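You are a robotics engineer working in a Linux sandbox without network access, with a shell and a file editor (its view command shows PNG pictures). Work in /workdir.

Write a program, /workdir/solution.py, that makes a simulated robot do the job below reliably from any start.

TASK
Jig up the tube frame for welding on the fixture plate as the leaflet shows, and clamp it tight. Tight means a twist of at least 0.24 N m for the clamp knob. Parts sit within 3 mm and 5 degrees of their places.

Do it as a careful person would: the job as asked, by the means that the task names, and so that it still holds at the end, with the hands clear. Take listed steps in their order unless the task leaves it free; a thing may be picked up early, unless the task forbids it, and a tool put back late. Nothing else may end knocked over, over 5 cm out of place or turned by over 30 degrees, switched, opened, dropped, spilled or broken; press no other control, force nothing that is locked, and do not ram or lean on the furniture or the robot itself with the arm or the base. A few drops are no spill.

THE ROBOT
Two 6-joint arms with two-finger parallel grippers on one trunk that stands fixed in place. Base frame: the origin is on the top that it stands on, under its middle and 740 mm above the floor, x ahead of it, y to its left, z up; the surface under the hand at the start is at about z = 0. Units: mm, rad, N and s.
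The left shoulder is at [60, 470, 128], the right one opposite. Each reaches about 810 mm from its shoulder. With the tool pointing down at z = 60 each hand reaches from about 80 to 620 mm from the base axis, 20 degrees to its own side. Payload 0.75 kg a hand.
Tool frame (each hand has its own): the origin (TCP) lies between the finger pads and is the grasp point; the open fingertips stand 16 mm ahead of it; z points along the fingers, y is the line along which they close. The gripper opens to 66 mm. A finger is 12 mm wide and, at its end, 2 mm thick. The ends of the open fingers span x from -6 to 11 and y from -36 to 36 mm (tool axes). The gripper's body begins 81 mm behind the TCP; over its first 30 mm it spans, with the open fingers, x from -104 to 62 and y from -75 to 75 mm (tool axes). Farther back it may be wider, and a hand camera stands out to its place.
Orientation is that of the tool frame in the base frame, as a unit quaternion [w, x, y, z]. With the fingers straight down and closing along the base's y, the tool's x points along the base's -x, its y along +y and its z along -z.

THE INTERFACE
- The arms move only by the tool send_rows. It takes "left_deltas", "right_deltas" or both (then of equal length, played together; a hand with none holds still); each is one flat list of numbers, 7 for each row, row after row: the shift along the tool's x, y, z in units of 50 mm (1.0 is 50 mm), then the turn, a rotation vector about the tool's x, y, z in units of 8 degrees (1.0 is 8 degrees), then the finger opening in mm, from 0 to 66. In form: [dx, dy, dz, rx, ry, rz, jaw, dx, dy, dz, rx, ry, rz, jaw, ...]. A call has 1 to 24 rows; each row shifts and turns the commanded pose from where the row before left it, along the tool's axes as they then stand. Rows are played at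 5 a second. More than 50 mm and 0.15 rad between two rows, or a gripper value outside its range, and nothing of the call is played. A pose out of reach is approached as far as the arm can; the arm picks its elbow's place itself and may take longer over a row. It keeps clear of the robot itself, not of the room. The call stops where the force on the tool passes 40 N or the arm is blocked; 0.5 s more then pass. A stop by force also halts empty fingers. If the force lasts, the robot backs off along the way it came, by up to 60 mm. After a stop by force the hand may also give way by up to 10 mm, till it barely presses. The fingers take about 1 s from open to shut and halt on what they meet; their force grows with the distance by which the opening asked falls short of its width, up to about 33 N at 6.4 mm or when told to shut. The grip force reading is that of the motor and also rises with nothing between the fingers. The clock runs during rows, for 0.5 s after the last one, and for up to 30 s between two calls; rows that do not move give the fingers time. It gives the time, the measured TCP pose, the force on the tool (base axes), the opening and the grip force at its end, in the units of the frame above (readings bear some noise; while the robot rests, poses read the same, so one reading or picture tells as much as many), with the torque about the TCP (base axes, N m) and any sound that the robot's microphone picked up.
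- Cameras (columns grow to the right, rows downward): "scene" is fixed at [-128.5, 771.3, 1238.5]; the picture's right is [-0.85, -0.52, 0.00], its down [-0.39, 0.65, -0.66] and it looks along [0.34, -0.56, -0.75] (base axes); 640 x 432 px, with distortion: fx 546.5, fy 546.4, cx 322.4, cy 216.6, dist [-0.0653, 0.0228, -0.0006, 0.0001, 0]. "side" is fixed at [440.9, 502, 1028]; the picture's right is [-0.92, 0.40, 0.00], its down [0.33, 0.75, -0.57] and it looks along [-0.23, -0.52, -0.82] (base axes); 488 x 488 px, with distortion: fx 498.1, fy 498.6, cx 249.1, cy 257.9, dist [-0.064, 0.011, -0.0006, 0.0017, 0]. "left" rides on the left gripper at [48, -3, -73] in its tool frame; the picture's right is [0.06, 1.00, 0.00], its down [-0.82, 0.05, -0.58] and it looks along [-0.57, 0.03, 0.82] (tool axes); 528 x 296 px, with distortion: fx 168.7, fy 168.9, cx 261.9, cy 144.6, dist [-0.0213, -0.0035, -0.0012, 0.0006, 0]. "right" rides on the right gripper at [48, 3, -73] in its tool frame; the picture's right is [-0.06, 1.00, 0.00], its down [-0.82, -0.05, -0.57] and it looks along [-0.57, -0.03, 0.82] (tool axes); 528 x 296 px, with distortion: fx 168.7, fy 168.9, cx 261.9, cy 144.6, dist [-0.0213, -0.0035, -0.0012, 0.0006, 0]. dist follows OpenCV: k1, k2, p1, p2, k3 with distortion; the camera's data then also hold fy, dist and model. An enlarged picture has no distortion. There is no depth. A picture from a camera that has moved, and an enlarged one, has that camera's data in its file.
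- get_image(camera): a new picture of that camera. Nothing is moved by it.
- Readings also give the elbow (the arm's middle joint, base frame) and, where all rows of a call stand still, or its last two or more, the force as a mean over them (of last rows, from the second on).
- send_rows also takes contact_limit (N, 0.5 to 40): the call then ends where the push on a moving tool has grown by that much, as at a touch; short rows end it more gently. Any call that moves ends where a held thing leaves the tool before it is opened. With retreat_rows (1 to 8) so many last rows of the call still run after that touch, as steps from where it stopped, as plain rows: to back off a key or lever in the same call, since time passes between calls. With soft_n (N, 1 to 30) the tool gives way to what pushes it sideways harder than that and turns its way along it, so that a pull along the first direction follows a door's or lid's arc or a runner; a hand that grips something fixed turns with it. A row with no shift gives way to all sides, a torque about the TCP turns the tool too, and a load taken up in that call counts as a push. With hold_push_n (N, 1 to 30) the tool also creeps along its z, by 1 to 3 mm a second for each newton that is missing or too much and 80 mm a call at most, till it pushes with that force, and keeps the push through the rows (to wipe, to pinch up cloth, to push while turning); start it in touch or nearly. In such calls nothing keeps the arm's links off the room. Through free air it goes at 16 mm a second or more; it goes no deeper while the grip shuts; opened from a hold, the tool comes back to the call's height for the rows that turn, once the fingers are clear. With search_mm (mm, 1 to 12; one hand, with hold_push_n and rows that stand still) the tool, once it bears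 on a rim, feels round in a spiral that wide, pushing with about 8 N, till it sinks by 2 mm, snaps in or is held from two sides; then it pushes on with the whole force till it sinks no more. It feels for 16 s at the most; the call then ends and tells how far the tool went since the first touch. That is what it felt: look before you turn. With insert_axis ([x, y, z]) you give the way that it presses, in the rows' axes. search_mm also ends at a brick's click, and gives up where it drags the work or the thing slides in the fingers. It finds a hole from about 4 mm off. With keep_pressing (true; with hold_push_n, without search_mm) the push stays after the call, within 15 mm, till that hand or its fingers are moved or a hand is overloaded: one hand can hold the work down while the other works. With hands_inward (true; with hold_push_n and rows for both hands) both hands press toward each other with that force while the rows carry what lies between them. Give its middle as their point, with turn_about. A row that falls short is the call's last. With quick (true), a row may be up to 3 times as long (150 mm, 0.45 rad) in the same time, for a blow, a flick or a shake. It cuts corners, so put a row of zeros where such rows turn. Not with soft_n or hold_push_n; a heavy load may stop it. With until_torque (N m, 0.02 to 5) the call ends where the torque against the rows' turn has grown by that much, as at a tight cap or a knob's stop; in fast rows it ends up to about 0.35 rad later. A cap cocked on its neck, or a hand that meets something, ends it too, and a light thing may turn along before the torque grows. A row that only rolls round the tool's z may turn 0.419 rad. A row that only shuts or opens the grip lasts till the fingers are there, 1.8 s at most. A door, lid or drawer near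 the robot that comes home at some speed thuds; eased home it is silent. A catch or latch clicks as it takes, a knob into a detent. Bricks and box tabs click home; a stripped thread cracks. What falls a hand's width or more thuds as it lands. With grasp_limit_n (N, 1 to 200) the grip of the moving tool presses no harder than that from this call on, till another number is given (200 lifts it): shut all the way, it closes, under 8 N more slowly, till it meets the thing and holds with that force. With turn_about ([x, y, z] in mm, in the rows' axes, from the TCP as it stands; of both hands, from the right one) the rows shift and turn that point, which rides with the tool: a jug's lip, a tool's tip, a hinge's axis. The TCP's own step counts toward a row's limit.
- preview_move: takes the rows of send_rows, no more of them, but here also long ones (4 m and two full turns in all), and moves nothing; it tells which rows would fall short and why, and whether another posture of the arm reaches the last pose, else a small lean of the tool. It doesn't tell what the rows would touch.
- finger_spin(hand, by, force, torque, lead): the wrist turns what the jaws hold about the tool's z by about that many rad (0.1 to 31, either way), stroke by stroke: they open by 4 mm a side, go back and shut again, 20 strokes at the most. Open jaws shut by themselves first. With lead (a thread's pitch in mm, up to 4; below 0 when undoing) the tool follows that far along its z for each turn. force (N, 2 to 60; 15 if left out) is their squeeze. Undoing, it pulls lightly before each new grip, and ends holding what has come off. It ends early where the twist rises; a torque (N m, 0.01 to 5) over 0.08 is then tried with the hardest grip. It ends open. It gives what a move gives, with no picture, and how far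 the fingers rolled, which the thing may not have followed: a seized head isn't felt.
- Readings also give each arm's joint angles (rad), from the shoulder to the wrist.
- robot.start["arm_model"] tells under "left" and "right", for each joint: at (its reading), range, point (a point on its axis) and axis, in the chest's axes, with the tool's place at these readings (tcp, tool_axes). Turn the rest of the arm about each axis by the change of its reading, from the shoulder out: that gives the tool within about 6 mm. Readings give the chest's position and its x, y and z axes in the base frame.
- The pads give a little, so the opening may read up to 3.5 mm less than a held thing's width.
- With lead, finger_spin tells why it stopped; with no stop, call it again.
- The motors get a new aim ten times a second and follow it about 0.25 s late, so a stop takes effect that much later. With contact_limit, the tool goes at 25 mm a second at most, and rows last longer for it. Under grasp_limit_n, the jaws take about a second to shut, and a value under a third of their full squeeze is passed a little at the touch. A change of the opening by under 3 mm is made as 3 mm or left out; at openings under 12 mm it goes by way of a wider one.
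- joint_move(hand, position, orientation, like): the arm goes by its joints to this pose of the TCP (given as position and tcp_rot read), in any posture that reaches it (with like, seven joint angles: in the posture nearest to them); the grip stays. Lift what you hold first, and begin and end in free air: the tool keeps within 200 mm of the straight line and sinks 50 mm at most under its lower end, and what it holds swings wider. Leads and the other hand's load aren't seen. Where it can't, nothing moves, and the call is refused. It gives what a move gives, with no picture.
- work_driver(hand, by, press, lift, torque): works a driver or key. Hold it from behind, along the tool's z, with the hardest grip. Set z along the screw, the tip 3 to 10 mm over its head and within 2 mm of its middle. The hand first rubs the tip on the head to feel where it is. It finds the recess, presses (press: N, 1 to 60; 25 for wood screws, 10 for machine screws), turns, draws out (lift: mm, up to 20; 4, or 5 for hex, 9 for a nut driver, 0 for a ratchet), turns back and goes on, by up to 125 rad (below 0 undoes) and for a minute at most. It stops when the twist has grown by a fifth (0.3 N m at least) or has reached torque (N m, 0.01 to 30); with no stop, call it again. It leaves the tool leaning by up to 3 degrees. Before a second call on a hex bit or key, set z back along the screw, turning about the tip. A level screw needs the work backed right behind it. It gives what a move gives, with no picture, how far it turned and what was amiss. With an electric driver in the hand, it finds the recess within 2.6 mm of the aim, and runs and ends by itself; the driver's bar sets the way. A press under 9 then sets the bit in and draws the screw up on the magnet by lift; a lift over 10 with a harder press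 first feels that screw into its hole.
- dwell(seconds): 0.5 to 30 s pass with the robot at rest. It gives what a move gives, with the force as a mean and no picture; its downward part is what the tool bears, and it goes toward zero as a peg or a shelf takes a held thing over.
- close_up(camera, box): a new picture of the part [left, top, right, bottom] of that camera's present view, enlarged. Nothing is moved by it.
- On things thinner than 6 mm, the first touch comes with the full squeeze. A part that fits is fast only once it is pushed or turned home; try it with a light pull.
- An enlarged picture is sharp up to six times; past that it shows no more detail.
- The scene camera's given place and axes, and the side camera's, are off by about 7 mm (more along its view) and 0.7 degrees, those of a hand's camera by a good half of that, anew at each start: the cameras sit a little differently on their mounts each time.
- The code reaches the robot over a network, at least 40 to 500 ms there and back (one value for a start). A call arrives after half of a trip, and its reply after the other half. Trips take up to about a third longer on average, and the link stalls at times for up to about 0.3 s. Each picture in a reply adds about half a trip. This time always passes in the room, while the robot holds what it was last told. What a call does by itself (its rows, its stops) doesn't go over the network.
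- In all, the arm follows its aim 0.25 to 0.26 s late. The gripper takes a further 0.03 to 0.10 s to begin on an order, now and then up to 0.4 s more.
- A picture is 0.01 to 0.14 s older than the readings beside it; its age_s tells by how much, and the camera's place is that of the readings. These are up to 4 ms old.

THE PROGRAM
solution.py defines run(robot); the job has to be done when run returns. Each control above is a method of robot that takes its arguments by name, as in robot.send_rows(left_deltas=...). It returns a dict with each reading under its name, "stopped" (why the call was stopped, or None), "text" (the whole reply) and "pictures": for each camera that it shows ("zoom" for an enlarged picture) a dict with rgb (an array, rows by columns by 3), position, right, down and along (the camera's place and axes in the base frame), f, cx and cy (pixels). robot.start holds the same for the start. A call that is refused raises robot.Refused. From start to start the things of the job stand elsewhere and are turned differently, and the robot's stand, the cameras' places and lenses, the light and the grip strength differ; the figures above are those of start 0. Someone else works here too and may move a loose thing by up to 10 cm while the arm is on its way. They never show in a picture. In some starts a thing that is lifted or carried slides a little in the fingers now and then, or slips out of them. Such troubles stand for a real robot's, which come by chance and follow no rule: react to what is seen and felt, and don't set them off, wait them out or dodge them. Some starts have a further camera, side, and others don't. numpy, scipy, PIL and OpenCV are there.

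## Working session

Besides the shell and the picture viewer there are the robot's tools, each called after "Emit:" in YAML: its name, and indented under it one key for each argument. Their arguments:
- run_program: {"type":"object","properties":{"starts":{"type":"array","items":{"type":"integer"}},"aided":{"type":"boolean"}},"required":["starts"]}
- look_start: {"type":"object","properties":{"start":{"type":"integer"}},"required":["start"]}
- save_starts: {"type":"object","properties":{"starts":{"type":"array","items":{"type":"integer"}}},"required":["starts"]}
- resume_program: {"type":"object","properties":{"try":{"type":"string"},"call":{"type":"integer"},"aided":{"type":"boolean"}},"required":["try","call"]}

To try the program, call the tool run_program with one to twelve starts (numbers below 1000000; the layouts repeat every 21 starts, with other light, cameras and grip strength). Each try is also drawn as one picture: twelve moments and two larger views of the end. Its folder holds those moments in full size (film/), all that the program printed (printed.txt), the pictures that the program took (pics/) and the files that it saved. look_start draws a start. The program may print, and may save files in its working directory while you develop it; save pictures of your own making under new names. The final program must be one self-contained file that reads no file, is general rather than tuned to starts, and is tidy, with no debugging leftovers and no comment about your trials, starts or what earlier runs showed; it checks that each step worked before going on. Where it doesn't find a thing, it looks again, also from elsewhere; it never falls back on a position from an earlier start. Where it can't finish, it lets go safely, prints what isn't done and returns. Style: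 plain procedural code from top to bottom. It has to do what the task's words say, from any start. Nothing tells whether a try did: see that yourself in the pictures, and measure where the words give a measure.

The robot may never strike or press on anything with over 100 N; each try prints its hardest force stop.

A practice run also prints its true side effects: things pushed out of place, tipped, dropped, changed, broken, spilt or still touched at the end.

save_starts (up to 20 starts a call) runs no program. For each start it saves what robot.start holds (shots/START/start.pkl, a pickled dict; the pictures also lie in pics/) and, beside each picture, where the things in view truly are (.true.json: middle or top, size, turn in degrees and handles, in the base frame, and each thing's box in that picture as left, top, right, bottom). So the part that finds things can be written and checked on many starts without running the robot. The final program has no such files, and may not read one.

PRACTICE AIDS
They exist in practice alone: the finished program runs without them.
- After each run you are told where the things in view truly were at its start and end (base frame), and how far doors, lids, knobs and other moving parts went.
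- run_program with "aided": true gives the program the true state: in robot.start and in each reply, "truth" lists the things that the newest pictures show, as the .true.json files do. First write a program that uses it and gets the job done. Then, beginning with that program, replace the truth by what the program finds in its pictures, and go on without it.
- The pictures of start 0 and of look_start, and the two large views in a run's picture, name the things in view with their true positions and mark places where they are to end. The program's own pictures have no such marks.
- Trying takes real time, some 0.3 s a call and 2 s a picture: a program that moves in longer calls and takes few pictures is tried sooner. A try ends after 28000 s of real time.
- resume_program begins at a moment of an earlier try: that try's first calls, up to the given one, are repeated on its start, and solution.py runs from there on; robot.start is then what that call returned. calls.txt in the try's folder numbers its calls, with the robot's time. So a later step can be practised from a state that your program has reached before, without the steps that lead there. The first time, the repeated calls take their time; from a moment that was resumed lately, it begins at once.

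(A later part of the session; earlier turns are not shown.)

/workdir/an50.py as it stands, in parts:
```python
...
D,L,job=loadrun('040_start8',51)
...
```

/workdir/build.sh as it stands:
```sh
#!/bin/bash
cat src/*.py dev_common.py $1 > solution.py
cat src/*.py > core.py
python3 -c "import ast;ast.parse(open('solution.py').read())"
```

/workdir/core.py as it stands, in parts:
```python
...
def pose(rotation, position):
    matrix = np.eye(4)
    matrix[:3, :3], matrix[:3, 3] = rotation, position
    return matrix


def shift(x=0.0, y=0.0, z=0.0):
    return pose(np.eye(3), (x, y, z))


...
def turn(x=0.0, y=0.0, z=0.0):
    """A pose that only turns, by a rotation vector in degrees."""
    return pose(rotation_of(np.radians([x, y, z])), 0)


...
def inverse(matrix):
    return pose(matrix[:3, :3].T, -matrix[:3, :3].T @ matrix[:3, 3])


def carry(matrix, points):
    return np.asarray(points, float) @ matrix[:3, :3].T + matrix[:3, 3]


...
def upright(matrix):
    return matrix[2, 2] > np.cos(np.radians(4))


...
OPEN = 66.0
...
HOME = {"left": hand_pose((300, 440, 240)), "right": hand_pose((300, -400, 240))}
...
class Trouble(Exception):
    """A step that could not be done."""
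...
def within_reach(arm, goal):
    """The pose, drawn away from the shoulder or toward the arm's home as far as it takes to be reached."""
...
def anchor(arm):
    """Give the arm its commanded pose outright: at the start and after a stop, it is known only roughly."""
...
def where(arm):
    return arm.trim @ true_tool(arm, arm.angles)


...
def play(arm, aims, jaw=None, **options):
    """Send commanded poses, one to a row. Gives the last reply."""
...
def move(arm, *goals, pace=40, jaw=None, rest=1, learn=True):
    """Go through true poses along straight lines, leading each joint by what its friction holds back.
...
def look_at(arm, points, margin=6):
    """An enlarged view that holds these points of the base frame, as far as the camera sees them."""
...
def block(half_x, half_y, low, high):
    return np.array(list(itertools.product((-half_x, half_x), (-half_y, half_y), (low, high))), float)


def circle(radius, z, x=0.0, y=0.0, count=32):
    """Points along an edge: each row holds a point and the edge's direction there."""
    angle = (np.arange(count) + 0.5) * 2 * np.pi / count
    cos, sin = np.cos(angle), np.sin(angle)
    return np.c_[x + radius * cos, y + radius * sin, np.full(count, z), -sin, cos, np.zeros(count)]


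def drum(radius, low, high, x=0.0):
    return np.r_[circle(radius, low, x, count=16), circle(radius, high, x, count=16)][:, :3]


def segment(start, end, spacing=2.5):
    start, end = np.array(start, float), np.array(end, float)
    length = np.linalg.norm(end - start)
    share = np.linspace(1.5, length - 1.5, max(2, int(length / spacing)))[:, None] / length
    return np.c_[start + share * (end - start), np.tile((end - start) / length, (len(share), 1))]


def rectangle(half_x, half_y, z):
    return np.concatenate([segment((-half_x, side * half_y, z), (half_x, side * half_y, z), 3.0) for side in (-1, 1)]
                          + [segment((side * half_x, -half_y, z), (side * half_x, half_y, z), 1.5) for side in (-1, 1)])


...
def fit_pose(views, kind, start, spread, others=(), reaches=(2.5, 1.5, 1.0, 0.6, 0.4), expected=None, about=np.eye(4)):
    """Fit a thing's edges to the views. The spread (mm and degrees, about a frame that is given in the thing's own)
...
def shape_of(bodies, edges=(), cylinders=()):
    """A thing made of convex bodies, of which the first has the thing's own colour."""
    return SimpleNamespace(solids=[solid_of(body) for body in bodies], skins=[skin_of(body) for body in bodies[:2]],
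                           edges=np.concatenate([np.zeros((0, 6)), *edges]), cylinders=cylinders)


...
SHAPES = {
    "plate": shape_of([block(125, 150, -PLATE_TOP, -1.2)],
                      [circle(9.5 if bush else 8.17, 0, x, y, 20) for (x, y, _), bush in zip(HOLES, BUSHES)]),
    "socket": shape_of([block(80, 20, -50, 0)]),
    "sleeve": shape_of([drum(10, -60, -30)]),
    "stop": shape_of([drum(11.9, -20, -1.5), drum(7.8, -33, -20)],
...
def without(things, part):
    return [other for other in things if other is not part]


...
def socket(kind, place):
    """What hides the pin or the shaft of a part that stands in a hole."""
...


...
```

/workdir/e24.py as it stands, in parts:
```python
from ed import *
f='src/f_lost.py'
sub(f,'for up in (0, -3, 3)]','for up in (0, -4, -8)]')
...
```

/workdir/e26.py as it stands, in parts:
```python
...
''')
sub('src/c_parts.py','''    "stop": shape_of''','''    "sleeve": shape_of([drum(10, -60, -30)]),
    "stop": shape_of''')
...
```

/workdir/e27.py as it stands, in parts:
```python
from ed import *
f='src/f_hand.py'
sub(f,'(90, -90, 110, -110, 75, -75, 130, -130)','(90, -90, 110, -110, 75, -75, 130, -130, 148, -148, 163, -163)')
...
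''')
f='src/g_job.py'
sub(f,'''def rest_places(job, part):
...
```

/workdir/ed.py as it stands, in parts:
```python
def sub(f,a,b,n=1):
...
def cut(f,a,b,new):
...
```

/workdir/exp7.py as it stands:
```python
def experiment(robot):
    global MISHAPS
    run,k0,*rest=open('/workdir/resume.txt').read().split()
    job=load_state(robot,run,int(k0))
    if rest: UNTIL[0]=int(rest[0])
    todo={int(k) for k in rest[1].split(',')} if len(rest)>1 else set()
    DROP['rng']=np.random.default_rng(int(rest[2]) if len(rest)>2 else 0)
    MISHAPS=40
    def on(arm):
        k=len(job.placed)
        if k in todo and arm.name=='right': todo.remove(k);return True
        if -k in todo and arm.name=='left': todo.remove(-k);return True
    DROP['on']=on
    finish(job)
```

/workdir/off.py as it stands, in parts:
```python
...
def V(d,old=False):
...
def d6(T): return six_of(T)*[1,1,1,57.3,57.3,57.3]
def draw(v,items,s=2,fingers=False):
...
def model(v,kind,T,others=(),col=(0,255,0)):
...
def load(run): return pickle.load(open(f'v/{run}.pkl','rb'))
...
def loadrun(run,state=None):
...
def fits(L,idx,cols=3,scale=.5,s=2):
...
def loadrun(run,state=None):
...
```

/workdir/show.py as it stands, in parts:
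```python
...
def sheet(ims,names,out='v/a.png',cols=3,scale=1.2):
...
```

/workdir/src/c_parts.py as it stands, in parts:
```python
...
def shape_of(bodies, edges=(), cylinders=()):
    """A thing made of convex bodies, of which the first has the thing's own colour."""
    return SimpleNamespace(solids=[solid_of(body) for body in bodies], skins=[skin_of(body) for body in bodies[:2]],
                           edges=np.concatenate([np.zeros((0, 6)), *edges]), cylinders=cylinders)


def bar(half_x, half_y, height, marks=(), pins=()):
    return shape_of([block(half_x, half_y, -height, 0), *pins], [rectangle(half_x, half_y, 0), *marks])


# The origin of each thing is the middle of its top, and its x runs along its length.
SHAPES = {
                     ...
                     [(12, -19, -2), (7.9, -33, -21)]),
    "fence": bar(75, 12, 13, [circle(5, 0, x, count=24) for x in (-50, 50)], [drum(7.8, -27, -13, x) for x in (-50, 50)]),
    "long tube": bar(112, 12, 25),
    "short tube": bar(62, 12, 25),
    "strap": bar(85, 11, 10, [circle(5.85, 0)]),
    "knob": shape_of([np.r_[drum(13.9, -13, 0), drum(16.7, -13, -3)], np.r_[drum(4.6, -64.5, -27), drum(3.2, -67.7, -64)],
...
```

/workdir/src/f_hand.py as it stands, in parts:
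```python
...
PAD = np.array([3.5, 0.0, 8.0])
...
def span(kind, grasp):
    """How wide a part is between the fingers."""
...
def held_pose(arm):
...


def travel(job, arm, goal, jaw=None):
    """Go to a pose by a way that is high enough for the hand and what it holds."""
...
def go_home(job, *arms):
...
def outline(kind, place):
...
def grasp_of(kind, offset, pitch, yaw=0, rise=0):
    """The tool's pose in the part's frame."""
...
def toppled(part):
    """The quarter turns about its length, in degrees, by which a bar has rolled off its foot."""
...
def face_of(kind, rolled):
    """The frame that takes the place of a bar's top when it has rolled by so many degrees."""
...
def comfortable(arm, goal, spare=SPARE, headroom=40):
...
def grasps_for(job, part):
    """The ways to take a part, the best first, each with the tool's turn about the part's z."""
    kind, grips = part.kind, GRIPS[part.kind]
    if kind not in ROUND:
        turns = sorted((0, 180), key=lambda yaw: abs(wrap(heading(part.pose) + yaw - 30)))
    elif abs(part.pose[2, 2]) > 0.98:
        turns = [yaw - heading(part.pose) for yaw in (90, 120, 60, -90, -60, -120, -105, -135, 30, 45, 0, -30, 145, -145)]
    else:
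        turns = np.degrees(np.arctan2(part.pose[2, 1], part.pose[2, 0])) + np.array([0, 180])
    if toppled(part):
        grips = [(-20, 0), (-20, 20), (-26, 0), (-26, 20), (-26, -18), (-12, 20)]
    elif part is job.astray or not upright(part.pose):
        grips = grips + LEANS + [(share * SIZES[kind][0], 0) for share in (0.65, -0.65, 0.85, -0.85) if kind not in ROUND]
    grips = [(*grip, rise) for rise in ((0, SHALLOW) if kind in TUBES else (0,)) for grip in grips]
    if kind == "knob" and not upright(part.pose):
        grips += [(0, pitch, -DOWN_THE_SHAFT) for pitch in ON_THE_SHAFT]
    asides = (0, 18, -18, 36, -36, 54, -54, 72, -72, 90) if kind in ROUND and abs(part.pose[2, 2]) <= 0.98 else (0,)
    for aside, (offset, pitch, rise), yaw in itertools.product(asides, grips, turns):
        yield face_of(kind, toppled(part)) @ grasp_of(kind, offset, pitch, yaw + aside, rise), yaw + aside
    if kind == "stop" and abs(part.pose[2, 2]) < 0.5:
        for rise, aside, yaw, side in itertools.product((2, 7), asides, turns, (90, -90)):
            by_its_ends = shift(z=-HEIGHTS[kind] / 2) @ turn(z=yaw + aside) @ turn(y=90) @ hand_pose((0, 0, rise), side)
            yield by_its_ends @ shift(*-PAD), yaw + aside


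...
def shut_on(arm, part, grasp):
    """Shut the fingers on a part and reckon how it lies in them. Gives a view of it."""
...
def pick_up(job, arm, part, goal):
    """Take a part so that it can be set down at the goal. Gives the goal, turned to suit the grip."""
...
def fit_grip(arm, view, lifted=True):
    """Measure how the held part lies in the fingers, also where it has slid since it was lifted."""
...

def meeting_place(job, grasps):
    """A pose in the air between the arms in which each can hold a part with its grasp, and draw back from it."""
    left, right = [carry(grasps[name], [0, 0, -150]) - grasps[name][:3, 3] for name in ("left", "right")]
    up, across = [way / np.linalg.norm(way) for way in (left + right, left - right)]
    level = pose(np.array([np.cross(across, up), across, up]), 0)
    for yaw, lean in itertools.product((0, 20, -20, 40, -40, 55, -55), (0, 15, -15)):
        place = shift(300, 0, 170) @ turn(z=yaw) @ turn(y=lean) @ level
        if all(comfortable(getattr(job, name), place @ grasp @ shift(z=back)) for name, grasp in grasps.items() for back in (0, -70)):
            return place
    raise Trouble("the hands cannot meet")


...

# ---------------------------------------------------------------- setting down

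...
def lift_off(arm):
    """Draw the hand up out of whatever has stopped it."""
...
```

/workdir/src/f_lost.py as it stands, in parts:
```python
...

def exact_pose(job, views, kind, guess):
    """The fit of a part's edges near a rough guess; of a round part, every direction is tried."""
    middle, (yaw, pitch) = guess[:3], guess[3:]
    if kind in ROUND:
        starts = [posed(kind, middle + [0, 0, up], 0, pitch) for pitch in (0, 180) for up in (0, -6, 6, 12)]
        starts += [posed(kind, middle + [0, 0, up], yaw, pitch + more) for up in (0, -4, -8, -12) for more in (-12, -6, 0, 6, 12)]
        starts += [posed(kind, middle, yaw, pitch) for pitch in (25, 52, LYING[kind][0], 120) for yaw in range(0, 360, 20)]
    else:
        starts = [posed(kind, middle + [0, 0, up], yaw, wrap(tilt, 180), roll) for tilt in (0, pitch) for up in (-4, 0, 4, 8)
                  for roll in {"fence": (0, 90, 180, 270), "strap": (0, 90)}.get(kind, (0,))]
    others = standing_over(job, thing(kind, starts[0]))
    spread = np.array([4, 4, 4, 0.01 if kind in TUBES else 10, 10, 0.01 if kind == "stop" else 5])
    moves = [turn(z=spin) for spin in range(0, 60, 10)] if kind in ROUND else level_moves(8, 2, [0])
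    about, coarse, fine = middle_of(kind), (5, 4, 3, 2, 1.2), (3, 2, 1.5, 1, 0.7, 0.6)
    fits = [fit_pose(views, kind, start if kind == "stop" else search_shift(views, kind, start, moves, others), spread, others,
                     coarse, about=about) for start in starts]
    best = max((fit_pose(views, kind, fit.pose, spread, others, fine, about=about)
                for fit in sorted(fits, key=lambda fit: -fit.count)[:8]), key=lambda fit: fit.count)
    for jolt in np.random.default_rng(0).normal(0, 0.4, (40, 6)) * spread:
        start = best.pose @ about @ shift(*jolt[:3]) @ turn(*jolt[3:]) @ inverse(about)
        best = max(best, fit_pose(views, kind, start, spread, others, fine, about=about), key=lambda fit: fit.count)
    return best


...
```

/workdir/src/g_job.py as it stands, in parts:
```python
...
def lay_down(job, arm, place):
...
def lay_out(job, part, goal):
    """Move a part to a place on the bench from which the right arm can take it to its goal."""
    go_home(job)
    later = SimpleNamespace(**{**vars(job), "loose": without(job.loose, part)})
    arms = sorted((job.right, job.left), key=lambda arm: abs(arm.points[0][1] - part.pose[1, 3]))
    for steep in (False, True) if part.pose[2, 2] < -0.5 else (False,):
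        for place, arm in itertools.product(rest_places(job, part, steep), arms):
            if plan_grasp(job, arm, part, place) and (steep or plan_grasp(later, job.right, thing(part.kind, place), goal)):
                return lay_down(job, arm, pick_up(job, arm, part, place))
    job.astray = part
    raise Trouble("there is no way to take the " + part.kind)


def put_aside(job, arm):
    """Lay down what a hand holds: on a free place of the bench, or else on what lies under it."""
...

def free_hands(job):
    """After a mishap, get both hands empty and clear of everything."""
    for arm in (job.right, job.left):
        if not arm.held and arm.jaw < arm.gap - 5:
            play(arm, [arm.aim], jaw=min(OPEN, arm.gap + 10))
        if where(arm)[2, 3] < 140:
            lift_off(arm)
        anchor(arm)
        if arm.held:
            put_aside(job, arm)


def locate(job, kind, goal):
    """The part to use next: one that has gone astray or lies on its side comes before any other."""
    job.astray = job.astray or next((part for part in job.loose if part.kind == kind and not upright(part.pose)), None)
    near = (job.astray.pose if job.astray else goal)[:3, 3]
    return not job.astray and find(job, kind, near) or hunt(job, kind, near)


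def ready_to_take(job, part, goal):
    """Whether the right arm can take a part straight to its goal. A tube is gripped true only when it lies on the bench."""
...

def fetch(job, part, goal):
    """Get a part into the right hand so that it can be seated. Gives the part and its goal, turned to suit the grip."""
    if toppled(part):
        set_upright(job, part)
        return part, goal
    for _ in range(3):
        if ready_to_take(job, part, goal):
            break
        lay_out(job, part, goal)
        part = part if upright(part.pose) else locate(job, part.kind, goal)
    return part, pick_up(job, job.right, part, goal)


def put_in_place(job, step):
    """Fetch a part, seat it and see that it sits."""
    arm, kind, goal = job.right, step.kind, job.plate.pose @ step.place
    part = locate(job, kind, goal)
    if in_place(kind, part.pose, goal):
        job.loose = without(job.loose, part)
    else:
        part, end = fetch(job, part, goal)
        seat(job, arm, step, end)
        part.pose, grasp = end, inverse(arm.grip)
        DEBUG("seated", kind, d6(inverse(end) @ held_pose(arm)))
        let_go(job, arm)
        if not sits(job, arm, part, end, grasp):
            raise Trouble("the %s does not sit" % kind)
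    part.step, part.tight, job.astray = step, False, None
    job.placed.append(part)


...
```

```bash
cd /workdir && cat > e28.py <<'EOF'
from ed import *
sub('src/f_lost.py','"fence": (0, 90, 180, 270)','"fence": (0, 90, 108, 180, 252, 270)')
f='src/f_hand.py'
cut(f,'def meeting_place','# ---------------------------------------------------------------- setting down','''def meeting_places(job, grasps):
    """Poses in the air between the arms in which each can hold a part with its grasp, and draw back from it."""
    left, right = [-grasps[name][:3, 2] for name in ("left", "right")]
    up, across = [way / np.linalg.norm(way) for way in (left + right, left - right)]
    level = pose(np.array([np.cross(across, up), across, up]), 0)
    places = [shift(300, 0, 170) @ turn(z=yaw) @ turn(y=lean) @ level for yaw in (0, 20, -20, 40, -40) for lean in (0, 15, -15)]
    return (place for place in places if all(comfortable(getattr(job, name), place @ grasp @ shift(z=back))
                                             for name, grasp in grasps.items() for back in (0, -70)))


def hand_over(job, giver, taker, grasps):
    """Pass the held part to the other hand, which takes it with the first of these grasps that it can."""
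    part = giver.held
    place, grasp = next(((place, grasp) for grasp in grasps
                         for place in meeting_places(job, {giver.name: inverse(giver.grip), taker.name: grasp})), (None, None))
    if place is None:
        raise Trouble("the hands cannot meet")
    travel(job, giver, place @ inverse(giver.grip))
    part.pose = held_pose(giver)
    move(taker, part.pose @ grasp @ shift(z=-70), jaw=span(part.kind, grasp) + 24, rest=2)
    move(taker, part.pose @ grasp @ shift(z=-25), pace=12, rest=2)
    move(taker, part.pose @ grasp, pace=8, rest=2, learn=False)
    shut_on(taker, part, grasp)
    giver.held, taker.held = None, part
    play(giver, [giver.aim], jaw=giver.gap + 24)
    move(giver, where(giver) @ shift(z=-70), pace=12, rest=0)
    move(giver, HOME[giver.name])
    fit_grip(taker, look_at(taker, outline(part.kind, held_pose(taker)), 10))


def set_upright(job, part):
    """Take a toppled bar and pass it to the left hand and back, each time by a face that is nearer to its top."""
    go_home(job)
    face, lean = (face_of(part.kind, 90), 20) if toppled(part) == 180 else (np.eye(4), 40)
    pick_up(job, job.right, part, shift(z=30) @ part.pose)
    if carry(inverse(job.right.grip), PAD)[0] > 0:
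        job.right.grip = job.right.grip @ turn(z=180)
    hand_over(job, job.right, job.left, [face @ grasp_of(part.kind, *grip) for grip in ((-28, lean, 0), (28, -lean, 180))])
    hand_over(job, job.left, job.right, [grasp_of(part.kind, *grip) for grip in ((-20, 26, 180), (20, -26, 0))])


''')
sub(f,'''        grips = [(-20, 0), (-20, 20), (-26, 0), (-26, 20), (-26, -18), (-12, 20)]''','''        grips = [(-20, 0), (20, 0), (-20, 20), (20, -20), (-26, 0), (26, 0), (-26, 20), (26, -20), (-26, -18), (26, 18)]''')
f='src/g_job.py'
sub(f,'''    """Move a part to a place on the bench from which the right arm can take it to its goal."""''','''    """Move a part to a place on the bench from which the right arm can take it to its goal. Gives whether there was a way."""''')
sub(f,'''                return lay_down(job, arm, pick_up(job, arm, part, place))
    job.astray = part
    raise Trouble("there is no way to take the " + part.kind)
''','''                lay_down(job, arm, pick_up(job, arm, part, place))
                return True
    return False
''')
cut(f,'def fetch','def put_in_place','''def fetch(job, part, goal):
    """Get a part into the right hand so that it can be seated; one that is hemmed in waits until its like are gone.
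    Gives the part and its goal, turned to suit the grip."""
    kind = part.kind
    if toppled(part):
        set_upright(job, part)
        return part, goal
    for _ in range(4):
        if ready_to_take(job, part, goal):
            return part, pick_up(job, job.right, part, goal)
        if lay_out(job, part, goal):
            part = part if upright(part.pose) else locate(job, kind, goal)
        else:
            spare = [other for other in without(job.loose, part) if other.kind == kind and upright(other.pose)]
            if not spare:
                break
            part, job.astray = spare[0], None
    job.astray = part
    raise Trouble("there is no way to take the " + kind)


''')
cut(f,'def free_hands','def locate','''def free_hands(job):
    """After a mishap, get both hands empty and clear of everything."""
    for arm in sorted((job.right, job.left), key=lambda arm: bool(arm.held)):
        if not arm.held and arm.jaw < arm.gap - 5:
            play(arm, [arm.aim], jaw=min(OPEN, arm.gap + 10))
            move(arm, within_reach(arm, where(arm) @ shift(z=-30)), pace=10, learn=False)
        if where(arm)[2, 3] < 140:
            lift_off(arm)
        anchor(arm)
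        if arm.held:
            put_aside(job, arm)


''')
EOF
python3 e28.py; ./build.sh exp7.py;  export OMP_NUM_THREADS=1 OPENBLAS_NUM_THREADS=1; python3 t.py fence | sed 's/rough.*\] |//'; python3 t.py strap | sed 's/rough.*\] |//'; python3 t.py "short tube" | sed 's/rough.*\] |//';python3 t.py "long tube" | sed 's/rough.*\] |//'
```

```text
034_start8 7 was 1.00 286 |  0.77 314 tilt 107 yaw 139 [ 267. -195.   41.] t6
034_start8 12 was 0.96 381 |  0.99 404 tilt 108 yaw 139 [ 270. -191.   41.] t6
034_start8 34 was 0.92 360 |  0.88 362 tilt 91 yaw 143 [ 268. -187.   44.] t6
034_start8 39 was 0.90 352 |  0.88 362 tilt 91 yaw 143 [ 268. -188.   44.] t6
037_start17 78 was 0.74 397 |  0.74 398 tilt 8 yaw 92 [ 276. -458.   25.] t7
038_start19 7 was 0.70 379 |  1.00 410 tilt 115 yaw -91 [ 251. -371.   17.] t6
038_start19 12 was 0.78 419 |  0.79 427 tilt 7 yaw 93 [ 253. -371.   18.] t6
038_start19 17 was 0.74 397 |  0.75 406 tilt 16 yaw -89 [ 253. -369.   22.] t6
038_start19 27 was 0.74 400 |  0.76 410 tilt 6 yaw 93 [ 253. -371.   19.] t7
040_start8 3 was 0.52 274 |  0.81 333 tilt 107 yaw 139 [ 267. -194.   41.] t6
040_start8 10 was 0.65 253 |  0.65 266 tilt 89 yaw 135 [ 268. -189.   43.] t6
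040_start8 18 was 0.93 364 |  0.89 365 tilt 91 yaw 135 [ 269. -189.   44.] t6
040_start8 34 was 0.90 371 |  0.91 373 tilt 92 yaw 156 [ 272. -191.   44.] t6
040_start8 42 was 0.81 326 |  0.80 327 tilt 91 yaw 156 [ 272. -189.   44.] t6
026_start3 130 was 0.90 311 |  0.93 319 tilt 1 yaw 178 [448.  -9.   4.] t3
026_start3 144 was 0.98 508 |  0.99 509 tilt 1 yaw 91 [ 297. -118.   62.] t4
026_start3 165 was 0.97 499 |  0.97 501 tilt 1 yaw 96 [ 298. -117.   61.] t4
035_start8 168 was 0.95 492 |  0.96 494 tilt 0 yaw 117 [ 376. -191.   61.] t4
035_start8 192 was 0.85 416 |  0.94 462 tilt 1 yaw 6 [466. -66.   6.] t4
036_start10 158 was 0.88 288 |  0.95 311 tilt 1 yaw 118 [451.  38.   5.] t3
037_start22 129 was 1.00 435 |  1.00 435 tilt 0 yaw 56 [460. -25.   6.] t4
037_start25 129 was 1.00 429 |  1.00 430 tilt 1 yaw 177 [478. -40.   5.] t4
035_start8 52 was 0.70 238 |  0.70 238 tilt 1 yaw -180 [200. 115.  13.] t3
035_start8 66 was 0.71 243 |  0.71 243 tilt 2 yaw 1 [ 293. -220.   66.] t3
035_start8 96 was 0.71 244 |  0.72 246 tilt 0 yaw 4 [267. -34.  12.] t3
035_start8 125 was 0.71 242 |  0.73 248 tilt 1 yaw -178 [257. -12.  13.] t3
036_start13 119 was 0.64 218 |  0.66 227 tilt 1 yaw 179 [313. 176.  12.] t3
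037_start16 110 was 0.64 220 |  0.66 227 tilt 1 yaw 178 [304. -14.  12.] t3
037_start21 108 was 0.88 300 |  0.88 302 tilt 0 yaw -154 [431. 227.  12.] t3
028_start3 104 was 0.71 386 |  0.84 454 tilt 5 yaw 80 [ 377. -242.   52.] t4
035_start8 7 was 0.89 478 |  0.89 481 tilt 5 yaw -103 [ 307. -133.   54.] t4
035_start8 30 was 0.75 406 |  0.87 469 tilt 4 yaw 48 [ 266. -176.   64.] t3
037_start18 85 was 0.72 391 |  0.76 413 tilt 2 yaw 179 [255.  -8.  10.] t3
```

```bash
cd /workdir && OMP_NUM_THREADS=1 python3 t.py fence >/dev/null; cat > t5.py <<'EOF'
from off import *
S=[s for s in pickle.load(open('v/pins.pkl','rb')) if s['kind']==sys.argv[1]];R=pickle.load(open('v/r.pkl','rb'))
ims=[draw(V(d),[model(V(d),S[k]['kind'],R[k])]) for k in map(int,sys.argv[2:]) for d in S[k]['views']]
sheet(ims,['']*len(ims),cols=3,scale=.44)
EOF
python3 t5.py fence 5 6 9
```

```text
(no output)
```

View /workdir/v/a.png

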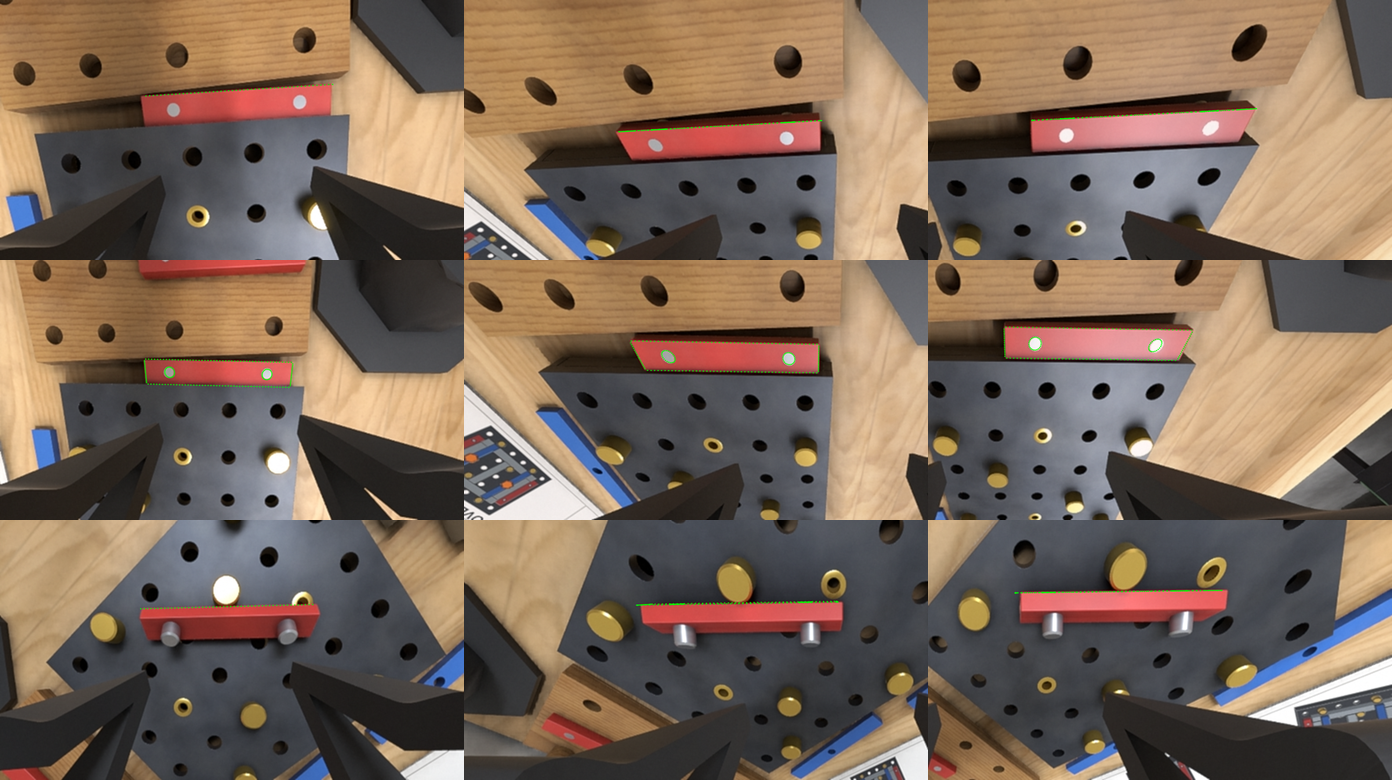

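```bash
cd /workdir && cat > t6.py <<'EOF'
from off import *
import core
def full(hx,hy,h,marks=(),pins=()):
    corners=[segment((x,y,-h),(x,y,0),1.5) for x in (-hx,hx) for y in (-hy,hy)]
    return shape_of([block(hx,hy,-h,0),*[drum(7.8,-27,-13,x) for x in pins]],[rectangle(hx,hy,0),rectangle(hx,hy,-h),*corners,*marks,*[circle(7.9,-27,x,count=20) for x in pins]],[(7.9,-26,-14,x) for x in pins])
NEW={'fence':full(75,12,13,[circle(5,0,x,count=24) for x in (-50,50)],(-50,50)),'strap':full(85,11,10,[circle(5.85,0),circle(5.85,-10)])}
if __name__=='__main__':
  OLD=dict(SHAPES);ims=[]
  for run in ('037_start19','037_start21','036_start9','036_start12'):
    D,L,job=loadrun(run);notes=open('runs/%s/notes.txt'%run).read().splitlines()
    for l in notes:
        w=l.split()
        if w[1] in ('examine','grip','measure') and w[2] in NEW:
            i=int([x for x in w if x[0]=='#'][0][1:]);kind=w[2];T=L[i].fits[-1][1];views=[L[i]] if w[1]!='examine' else [L[i-1],L[i]]
            lifted=w[1]=='grip' and T[2,3]>50;others=[] if lifted else [socket(kind,T)]
            out=[]
            for S in (OLD,NEW):
                SHAPES[kind]=S[kind];f=fit_pose(views,kind,T,np.array([2,2,.5,.3,.3,1]),others,(2.5,1.5,1,.7,.6));out.append(f)
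            print(run[-2:],w[1],kind,'%.2f %d > %.2f %d'%(out[0].share,out[0].count,out[1].share,out[1].count),d6(inverse(out[0].pose)@out[1].pose).round(1))
            if run=='037_start19' and len(ims)<9: ims.append(draw(L[i],[model(L[i],kind,out[1].pose,others)]))
  sheet(ims[:6],['']*6,cols=3,scale=.44)
EOF
python3 t6.py | awk 'NR<=16 || NR%3==0'
```

```text
19 examine fence 0.97 287 > 0.94 311 [ 0. -0. -0. -0. -0.  0.]
19 grip fence 0.75 103 > 0.75 103 [0. 0. 0. 0. 0. 0.]
19 measure fence 0.94 170 > 0.85 183 [ 0. -0. -0. -0. -0.  0.]
19 examine fence 0.95 307 > 0.90 323 [ 0.  0.  0. -0. -0.  0.]
19 grip fence 0.74 101 > 0.74 101 [0. 0. 0. 0. 0. 0.]
19 measure fence 0.93 167 > 0.83 179 [ 0. -0. -0. -0. -0.  0.]
19 examine strap 1.00 344 > 1.00 352 [ 0. -0.  0. -0.  0. -0.]
19 grip strap 1.00 118 > 1.00 119 [-0.  0.  0. -0.  0.  0.]
19 grip strap 1.00 117 > 1.00 118 [ 0.  0. -0.  0.  0.  0.]
19 measure strap 1.00 172 > 1.00 201 [-0.1 -0.   0.1 -0.   0.   0. ]
19 examine strap 1.00 298 > 0.93 328 [ 0. -0.  0. -0. -0. -0.]
19 grip strap 0.99 118 > 0.98 118 [ 0. -0.  0. -0. -0.  0.]
19 grip strap 1.00 119 > 1.00 120 [-0.  0.  0.  0.  0.  0.]
19 measure strap 0.91 156 > 0.88 175 [-0.1  0.   0.1  0.   0.  -0. ]
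21 examine fence 0.95 283 > 0.89 293 [ 0.  0. -0. -0. -0.  0.]
21 grip fence 0.76 100 > 0.76 100 [0. 0. 0. 0. 0. 0.]
21 measure fence 0.92 166 > 0.85 169 [ 0.5 -0.  -0.4  0.  -0.   0. ]
21 grip fence 0.77 101 > 0.77 101 [0. 0. 0. 0. 0. 0.]
21 grip strap 1.00 144 > 1.00 146 [0. 0. 0. 0. 0. 0.]
21 examine strap 1.00 293 > 0.91 317 [-0.   0.   0.1  0.   0.1 -0. ]
21 measure strap 1.00 172 > 0.95 190 [-0.1 -0.   0.1 -0.   0.   0. ]
t9 grip fence 0.77 99 > 0.77 99 [0. 0. 0. 0. 0. 0.]
t9 grip fence 0.77 99 > 0.77 99 [0. 0. 0. 0. 0. 0.]
t9 examine strap 1.00 304 > 0.89 320 [ 0. -0. -0.  0. -0. -0.]
t9 measure strap 1.00 172 > 0.94 187 [ 0.6 -0.  -0.6  0.  -0.  -0. ]
t9 measure strap 1.00 172 > 1.00 200 [ 0.6 -0.  -0.6 -0.  -0.  -0. ]
t9 grip strap 1.00 111 > 1.00 112 [0. 0. 0. 0. 0. 0.]
12 grip fence 0.76 100 > 0.76 100 [0. 0. 0. 0. 0. 0.]
12 examine fence 0.96 307 > 0.91 321 [ 0. -0. -0. -0. -0. -0.]
12 measure fence 0.93 167 > 0.86 171 [ 0.4  0.  -0.5 -0.  -0.1 -0. ]
12 grip strap 1.00 103 > 1.00 103 [0. 0. 0. 0. 0. 0.]
12 grip strap 1.00 113 > 1.00 114 [ 0. -0.  0. -0.  0.  0.]
12 measure strap 1.00 172 > 1.00 200 [-0.1  0.   0.1 -0.   0.   0. ]
```

View /workdir/v/a.png

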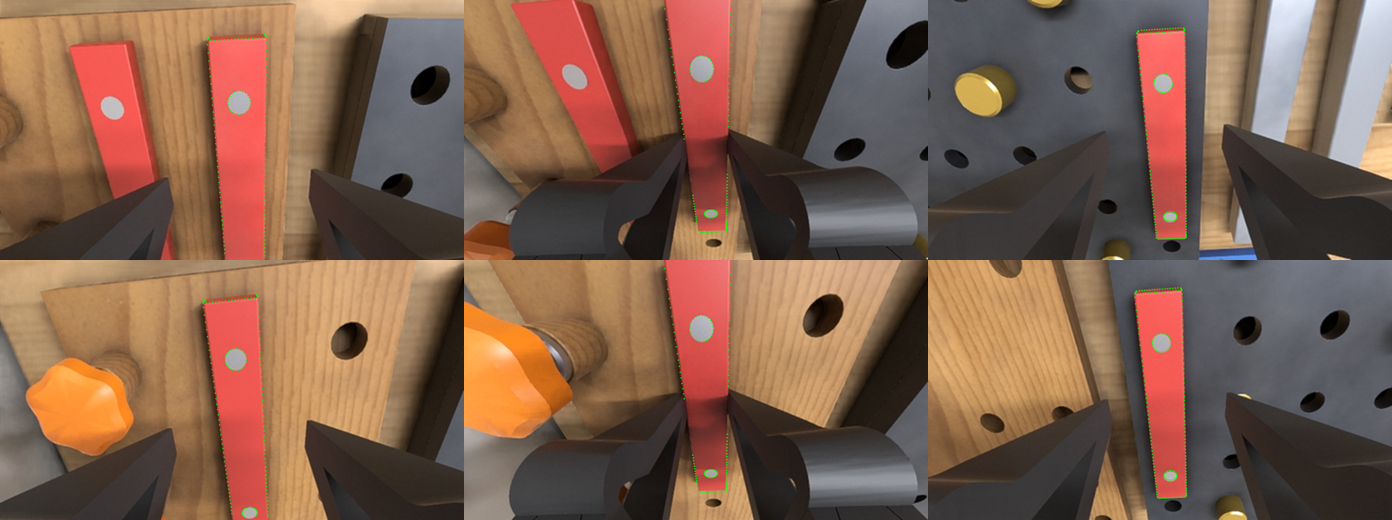

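```bash
cd /workdir && cat > e29.py <<'EOF'
from ed import *
f='src/c_parts.py'
cut(f,'def bar(','# The origin of each thing','''def tube(half_length):
    """Only the edges of a tube's top are used, since its sides mirror the bench."""
    return shape_of([block(half_length, 12, -25, 0)], [rectangle(half_length, 12, 0)])


def bar(half_x, half_y, height, marks, pins=()):
    corners = [segment((x, y, -height), (x, y, 0), 1.5) for x in (-half_x, half_x) for y in (-half_y, half_y)]
    edges = [rectangle(half_x, half_y, z) for z in (0, -height)] + corners + marks + [circle(7.9, -27, x, count=20) for x in pins]
    return shape_of([block(half_x, half_y, -height, 0)] + [drum(7.8, -27, -height, x) for x in pins], edges,
                    [(7.9, -26, -14, x) for x in pins])


''')
sub(f,'[drum(7.8, -27, -13, x) for x in (-50, 50)]),','(-50, 50)),')
sub(f,'bar(112, 12, 25)','tube(112)');sub(f,'bar(62, 12, 25)','tube(62)')
sub(f,'[circle(5.85, 0)]','[circle(5.85, z) for z in (0, -10)]')
sub(f,'"""A thing made of convex bodies, of which the first has the thing\'s own colour."""','"""A thing made of convex bodies, of which the first has the thing\'s own colour."""')
EOF
python3 e29.py; ./build.sh exp7.py;  export OMP_NUM_THREADS=1 OPENBLAS_NUM_THREADS=1;  python3 t.py strap | sed 's/rough.*\] |//'; python3 t.py fence | sed 's/rough.*\] |//';python3 t5.py fence 5 8 9
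```

```text
026_start3 130 was 0.90 311 |  0.88 422 tilt 2 yaw 166 [448.  -9.   4.] t3
026_start3 144 was 0.98 508 |  0.91 659 tilt 0 yaw 92 [ 297. -118.   62.] t5
026_start3 165 was 0.97 499 |  0.92 662 tilt 1 yaw 107 [ 298. -117.   61.] t5
035_start8 168 was 0.95 492 |  0.87 645 tilt 0 yaw 78 [ 376. -191.   62.] t5
035_start8 192 was 0.85 416 |  0.89 630 tilt 1 yaw -151 [467. -65.   5.] t5
036_start10 158 was 0.88 288 |  0.94 376 tilt 1 yaw 170 [451.  38.   6.] t3
037_start22 129 was 1.00 435 |  1.00 550 tilt 0 yaw 145 [460. -25.   6.] t5
037_start25 129 was 1.00 429 |  1.00 537 tilt 0 yaw 173 [478. -40.   5.] t4
034_start8 7 was 1.00 286 |  0.71 567 tilt 130 yaw 139 [ 272. -194.   45.] t8
034_start8 12 was 0.96 381 |  0.54 476 tilt 108 yaw 139 [ 267. -194.   41.] t8
034_start8 34 was 0.92 360 |  0.70 603 tilt 91 yaw 143 [ 268. -187.   44.] t8
034_start8 39 was 0.90 352 |  0.66 568 tilt 91 yaw 143 [ 268. -187.   44.] t8
037_start17 78 was 0.74 397 |  0.70 538 tilt 7 yaw 93 [ 276. -458.   25.] t8
038_start19 7 was 0.70 379 |  0.53 468 tilt 114 yaw -91 [ 252. -372.   18.] t8
038_start19 12 was 0.78 419 |  0.67 517 tilt 0 yaw 68 [ 253. -370.   19.] t8
038_start19 17 was 0.74 397 |  0.67 504 tilt 17 yaw -92 [ 253. -368.   21.] t8
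038_start19 27 was 0.74 400 |  0.67 515 tilt 0 yaw -34 [ 253. -370.   19.] t8
040_start8 3 was 0.52 274 |  0.50 392 tilt 108 yaw 139 [ 268. -193.   41.] t8
040_start8 10 was 0.65 253 |  0.56 485 tilt 90 yaw 135 [ 268. -189.   44.] t8
040_start8 18 was 0.93 364 |  0.67 575 tilt 91 yaw 135 [ 268. -189.   44.] t8
040_start8 34 was 0.90 371 |  0.58 511 tilt 93 yaw 156 [ 272. -191.   44.] t8
040_start8 42 was 0.81 326 |  0.63 551 tilt 92 yaw 156 [ 272. -189.   43.] t8
```

View /workdir/v/a.png

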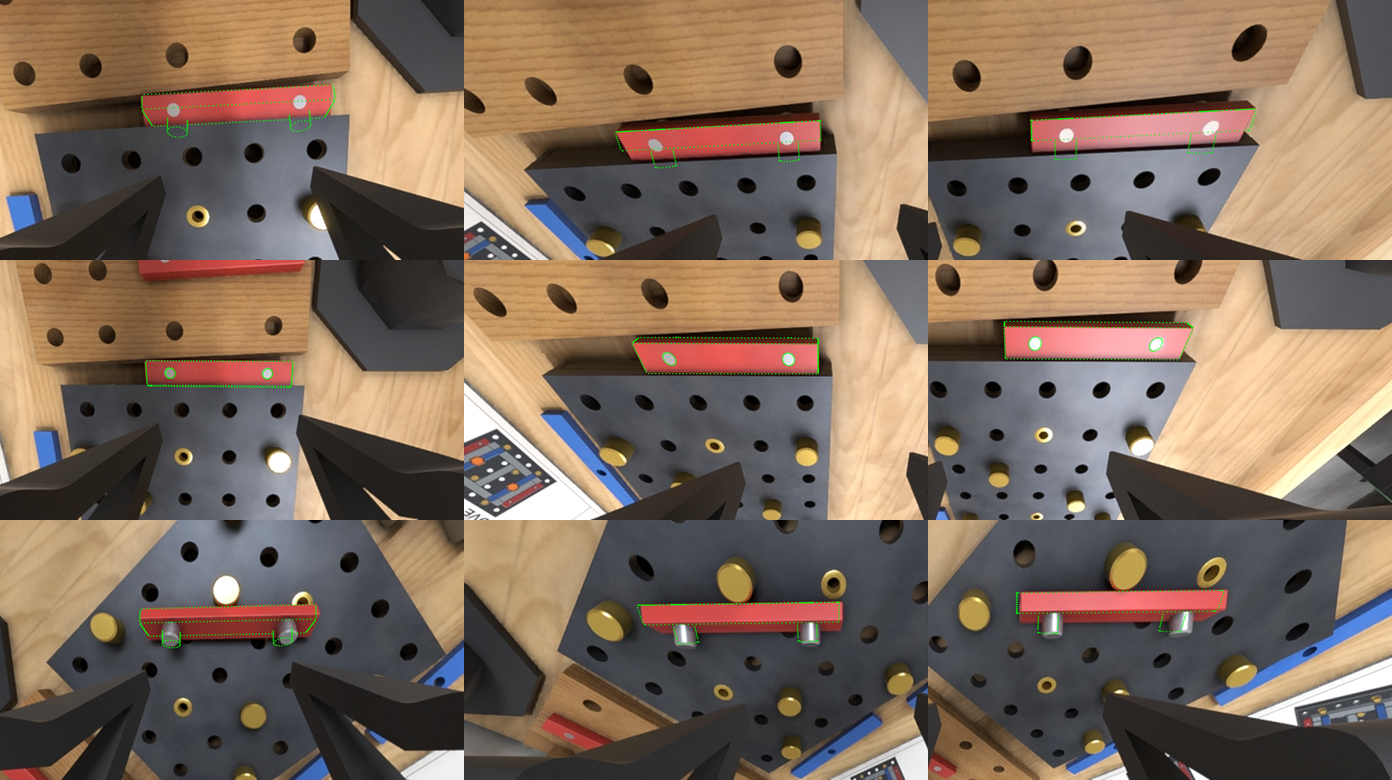

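```bash
cd /workdir && python3 - <<'EOF'
from ed import *
f='src/f_lost.py'
sub(f,'{"fence": (0, 90, 108, 180, 252, 270), "strap": (0, 90)}.get(kind, (0,))]','range(0, {"fence": 360, "strap": 180}.get(kind, 1), 18)]')
sub(f,'sorted(fits, key=lambda fit: -fit.count)[:8]), key=lambda fit: fit.count)','sorted(fits, key=merit)[-10:]), key=merit)')
sub(f,'about=about), key=lambda fit: fit.count)','about=about), key=merit)')
sub(f,'def exact_pose','''def merit(fit):
    """The edge points that a fit has found, less a part of those that it has missed."""
    return fit.count * (1 - 0.4 * (1 - fit.share) / (fit.share + 1e-6))


def exact_pose''')
EOF
./build.sh exp7.py;  export OMP_NUM_THREADS=1 OPENBLAS_NUM_THREADS=1; for k in fence knob stop strap; do python3 t.py $k | sed 's/rough.*\] |//; s/_start/_/'; done
```

```text
034_8 7 was 1.00 286 |  0.66 531 tilt 130 yaw 139 [ 272. -193.   45.] t16
034_8 12 was 0.96 381 |  0.70 564 tilt 130 yaw 139 [ 272. -193.   45.] t15
034_8 34 was 0.92 360 |  0.70 601 tilt 91 yaw 143 [ 268. -187.   44.] t17
034_8 39 was 0.90 352 |  0.66 570 tilt 91 yaw 143 [ 268. -187.   44.] t16
037_17 78 was 0.74 397 |  0.70 540 tilt 7 yaw 93 [ 276. -458.   25.] t15
038_19 7 was 0.70 379 |  0.60 469 tilt 1 yaw 80 [ 252. -371.   19.] t15
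038_19 12 was 0.78 419 |  0.67 515 tilt 0 yaw 68 [ 253. -370.   19.] t15
038_19 17 was 0.74 397 |  0.69 496 tilt 18 yaw -91 [ 253. -368.   22.] t15
038_19 27 was 0.74 400 |  0.70 502 tilt 23 yaw -90 [ 253. -369.   24.] t15
040_8 3 was 0.52 274 |  0.65 519 tilt 129 yaw 139 [ 272. -193.   45.] t16
040_8 10 was 0.65 253 |  0.57 490 tilt 91 yaw 135 [ 268. -189.   44.] t16
040_8 18 was 0.93 364 |  0.67 575 tilt 91 yaw 135 [ 268. -189.   44.] t16
040_8 34 was 0.90 371 |  0.58 511 tilt 93 yaw 156 [ 272. -191.   44.] t16
040_8 42 was 0.81 326 |  0.63 551 tilt 92 yaw 156 [ 272. -189.   43.] t16
026_3 218 was 0.65 344 |  0.70 362 tilt 77 yaw 3 [211.  37.  18.] t12
026_8 155 was 0.51 262 |  0.53 259 tilt 1 yaw -49 [ 212. -539.   67.] t12
026_8 162 was 0.44 231 |  0.54 257 tilt 1 yaw -169 [ 212. -538.   67.] t12
028_15 176 was 0.55 348 |  0.58 359 tilt 77 yaw -179 [415.  31.  17.] t12
028_15 202 was 0.37 233 |  0.56 347 tilt 76 yaw 179 [412.  35.  15.] t13
028_15 240 was 0.50 317 |  0.57 352 tilt 76 yaw 179 [411.  34.  17.] t13
035_8 211 was 0.61 310 |  0.61 314 tilt 23 yaw 66 [ 312. -136.   90.] t12
035_8 269 was 0.37 153 |  0.70 288 tilt 100 yaw -40 [ 216. -586.   16.] t8
035_8 303 was 0.39 236 |  0.78 481 tilt 101 yaw -40 [ 215. -586.   17.] t13
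035_8 340 was 0.36 224 |  0.76 472 tilt 101 yaw -40 [ 215. -586.   17.] t13
036_10 224 was 0.70 424 |  0.70 428 tilt 76 yaw 2 [209.  31.  19.] t13
036_12 147 was 0.62 344 |  0.72 402 tilt 76 yaw -2 [204.  18.  18.] t13
041_19 7 was 0.35 215 |  0.56 337 tilt 107 yaw 6 [ 340. -525.   38.] t12
030_14 7 was 0.86 279 |  0.86 280 tilt 0 yaw -114 [ 366. -304.   56.] t8
030_14 26 was 0.77 292 |  0.80 302 tilt 90 yaw 69 [ 397. -240.   44.] t8
030_14 37 was 0.72 232 |  0.74 240 tilt 1 yaw -130 [ 247. -175.   42.] t7
030_14 45 was 0.85 312 |  0.85 315 tilt 81 yaw -155 [ 345. -328.   43.] t8
030_14 52 was 0.82 298 |  0.83 301 tilt 81 yaw -155 [ 345. -328.   43.] t8
030_14 84 was 0.41 135 |  0.80 240 tilt 180 yaw 67 [ 397. -222.   42.] t8
032_14 3 was 0.84 257 |  0.84 258 tilt 179 yaw 68 [ 397. -222.   42.] t7
032_14 13 was 0.78 236 |  0.79 239 tilt 180 yaw 38 [ 397. -222.   41.] t8
033_14 3 was 0.80 246 |  0.81 248 tilt 179 yaw 66 [ 397. -222.   42.] t8
033_14 10 was 0.75 271 |  0.75 272 tilt 90 yaw 0 [ 320. -105.   44.] t8
033_14 25 was 0.86 273 |  0.84 271 tilt 0 yaw 70 [ 261. -339.   56.] t8
036_10 43 was 0.65 244 |  0.71 264 tilt 88 yaw 164 [ 360. -437.   33.] t8
036_10 51 was 0.79 298 |  0.79 298 tilt 90 yaw 171 [ 355. -439.   33.] t7
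036_10 58 was 0.71 257 |  0.74 266 tilt 90 yaw -89 [265. -88.  43.] t7
026_3 130 was 0.90 311 |  0.88 422 tilt 2 yaw 167 [448.  -9.   4.] t6
026_3 144 was 0.98 508 |  0.91 659 tilt 0 yaw 92 [ 297. -118.   62.] t9
026_3 165 was 0.97 499 |  0.91 659 tilt 180 yaw -80 [ 298. -117.   61.] t9
035_8 168 was 0.95 492 |  0.87 644 tilt 0 yaw 77 [ 376. -191.   62.] t10
035_8 192 was 0.85 416 |  0.89 628 tilt 2 yaw -154 [467. -65.   5.] t10
036_10 158 was 0.88 288 |  0.93 373 tilt 1 yaw 171 [451.  38.   6.] t7
037_22 129 was 1.00 435 |  1.00 550 tilt 0 yaw 145 [460. -25.   6.] t9
037_25 129 was 1.00 429 |  1.00 538 tilt 180 yaw -5 [478. -40.   5.] t9
```

```bash
cd /workdir; echo "034_start8 51 7" > resume.txt; ./build.sh exp7.py
```

```text
(no output)
```

Emit:
resume_program:
  try: "034_start8"
  call: 231

```text
start 8: the program ran to its end; ended at 557 s after 96 calls; force stops 0; side effects: none; picture: runs/045_start8/film.png
truly, at the start (base frame, mm): round stop middle [385.0, -423.0, 23.0], turned -93.0 degrees; round stop middle [382.0, -480.0, 23.0], turned -93.0 degrees; round stop middle [380.0, -536.0, 23.0], turned -93.0 degrees; round stop middle [440.0, -425.0, 23.0], turned -93.0 degrees; round stop middle [437.0, -482.0, 23.0], turned -93.0 degrees; round stop middle [434.0, -539.0, 23.0], turned -93.0 degrees; fence bar middle [265.0, -417.0, 20.0], turned -93.0 degrees; fence bar middle [262.0, -474.0, 20.0], turned -93.0 degrees; long tube middle [187.0, -11.0, 13.0], turned 6.0 degrees; long tube middle [242.0, 45.0, 13.0], turned -2.0 degrees; short tube middle [197.0, 115.0, 13.0], turned 5.0 degrees; short tube middle [403.0, 121.0, 13.0], turned -26.0 degrees; short tube middle [320.0, 211.0, 13.0], turned -8.0 degrees; clamp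 strap middle [459.0, -52.0, 5.0], turned -82.0 degrees; clamp strap middle [468.0, -264.0, 5.0], turned -84.0 degrees; clamp knob middle [214.0, -535.0, 41.0], turned -93.0 degrees
truly, at the end (base frame, mm): round stop middle [400.0, -125.0, 35.0], turned -93.0 degrees; round stop middle [250.0, -175.0, 35.0], turned -95.0 degrees; round stop middle [400.0, -275.0, 35.0], turned -93.0 degrees; round stop middle [200.0, -125.0, 35.0], turned -94.0 degrees; round stop middle [350.0, -225.0, 35.0], turned -93.0 degrees; round stop middle [200.0, -275.0, 35.0], turned -93.0 degrees; fence bar middle [297.0, -82.0, 46.0], turned -92.0 degrees; fence bar middle [262.0, -474.0, 20.0], turned -93.0 degrees; long tube middle [187.0, -11.0, 13.0], turned 6.0 degrees; long tube middle [242.0, 45.0, 13.0], turned -2.0 degrees; short tube middle [197.0, 115.0, 13.0], turned 5.0 degrees; short tube middle [403.0, 121.0, 13.0], turned -26.0 degrees; short tube middle [320.0, 211.0, 13.0], turned -8.0 degrees; clamp strap middle [459.0, -52.0, 5.0], turned -82.0 degrees; clamp strap middle [468.0, -264.0, 5.0], turned -84.0 degrees; clamp knob middle [214.0, -535.0, 41.0], turned -92.0 degrees
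Mishap: stopped in row 1 (right hand): the held thing left the tool; the commanded pose is now the measured one.
Mishap: the fence does not go into its place.
Mishap: a pose is out of the right arm's reach.
Mishap: a pose is out of the right arm's reach.
Mishap: a pose is out of the right arm's reach.
Mishap: a pose is out of the right arm's reach.
stuck
```

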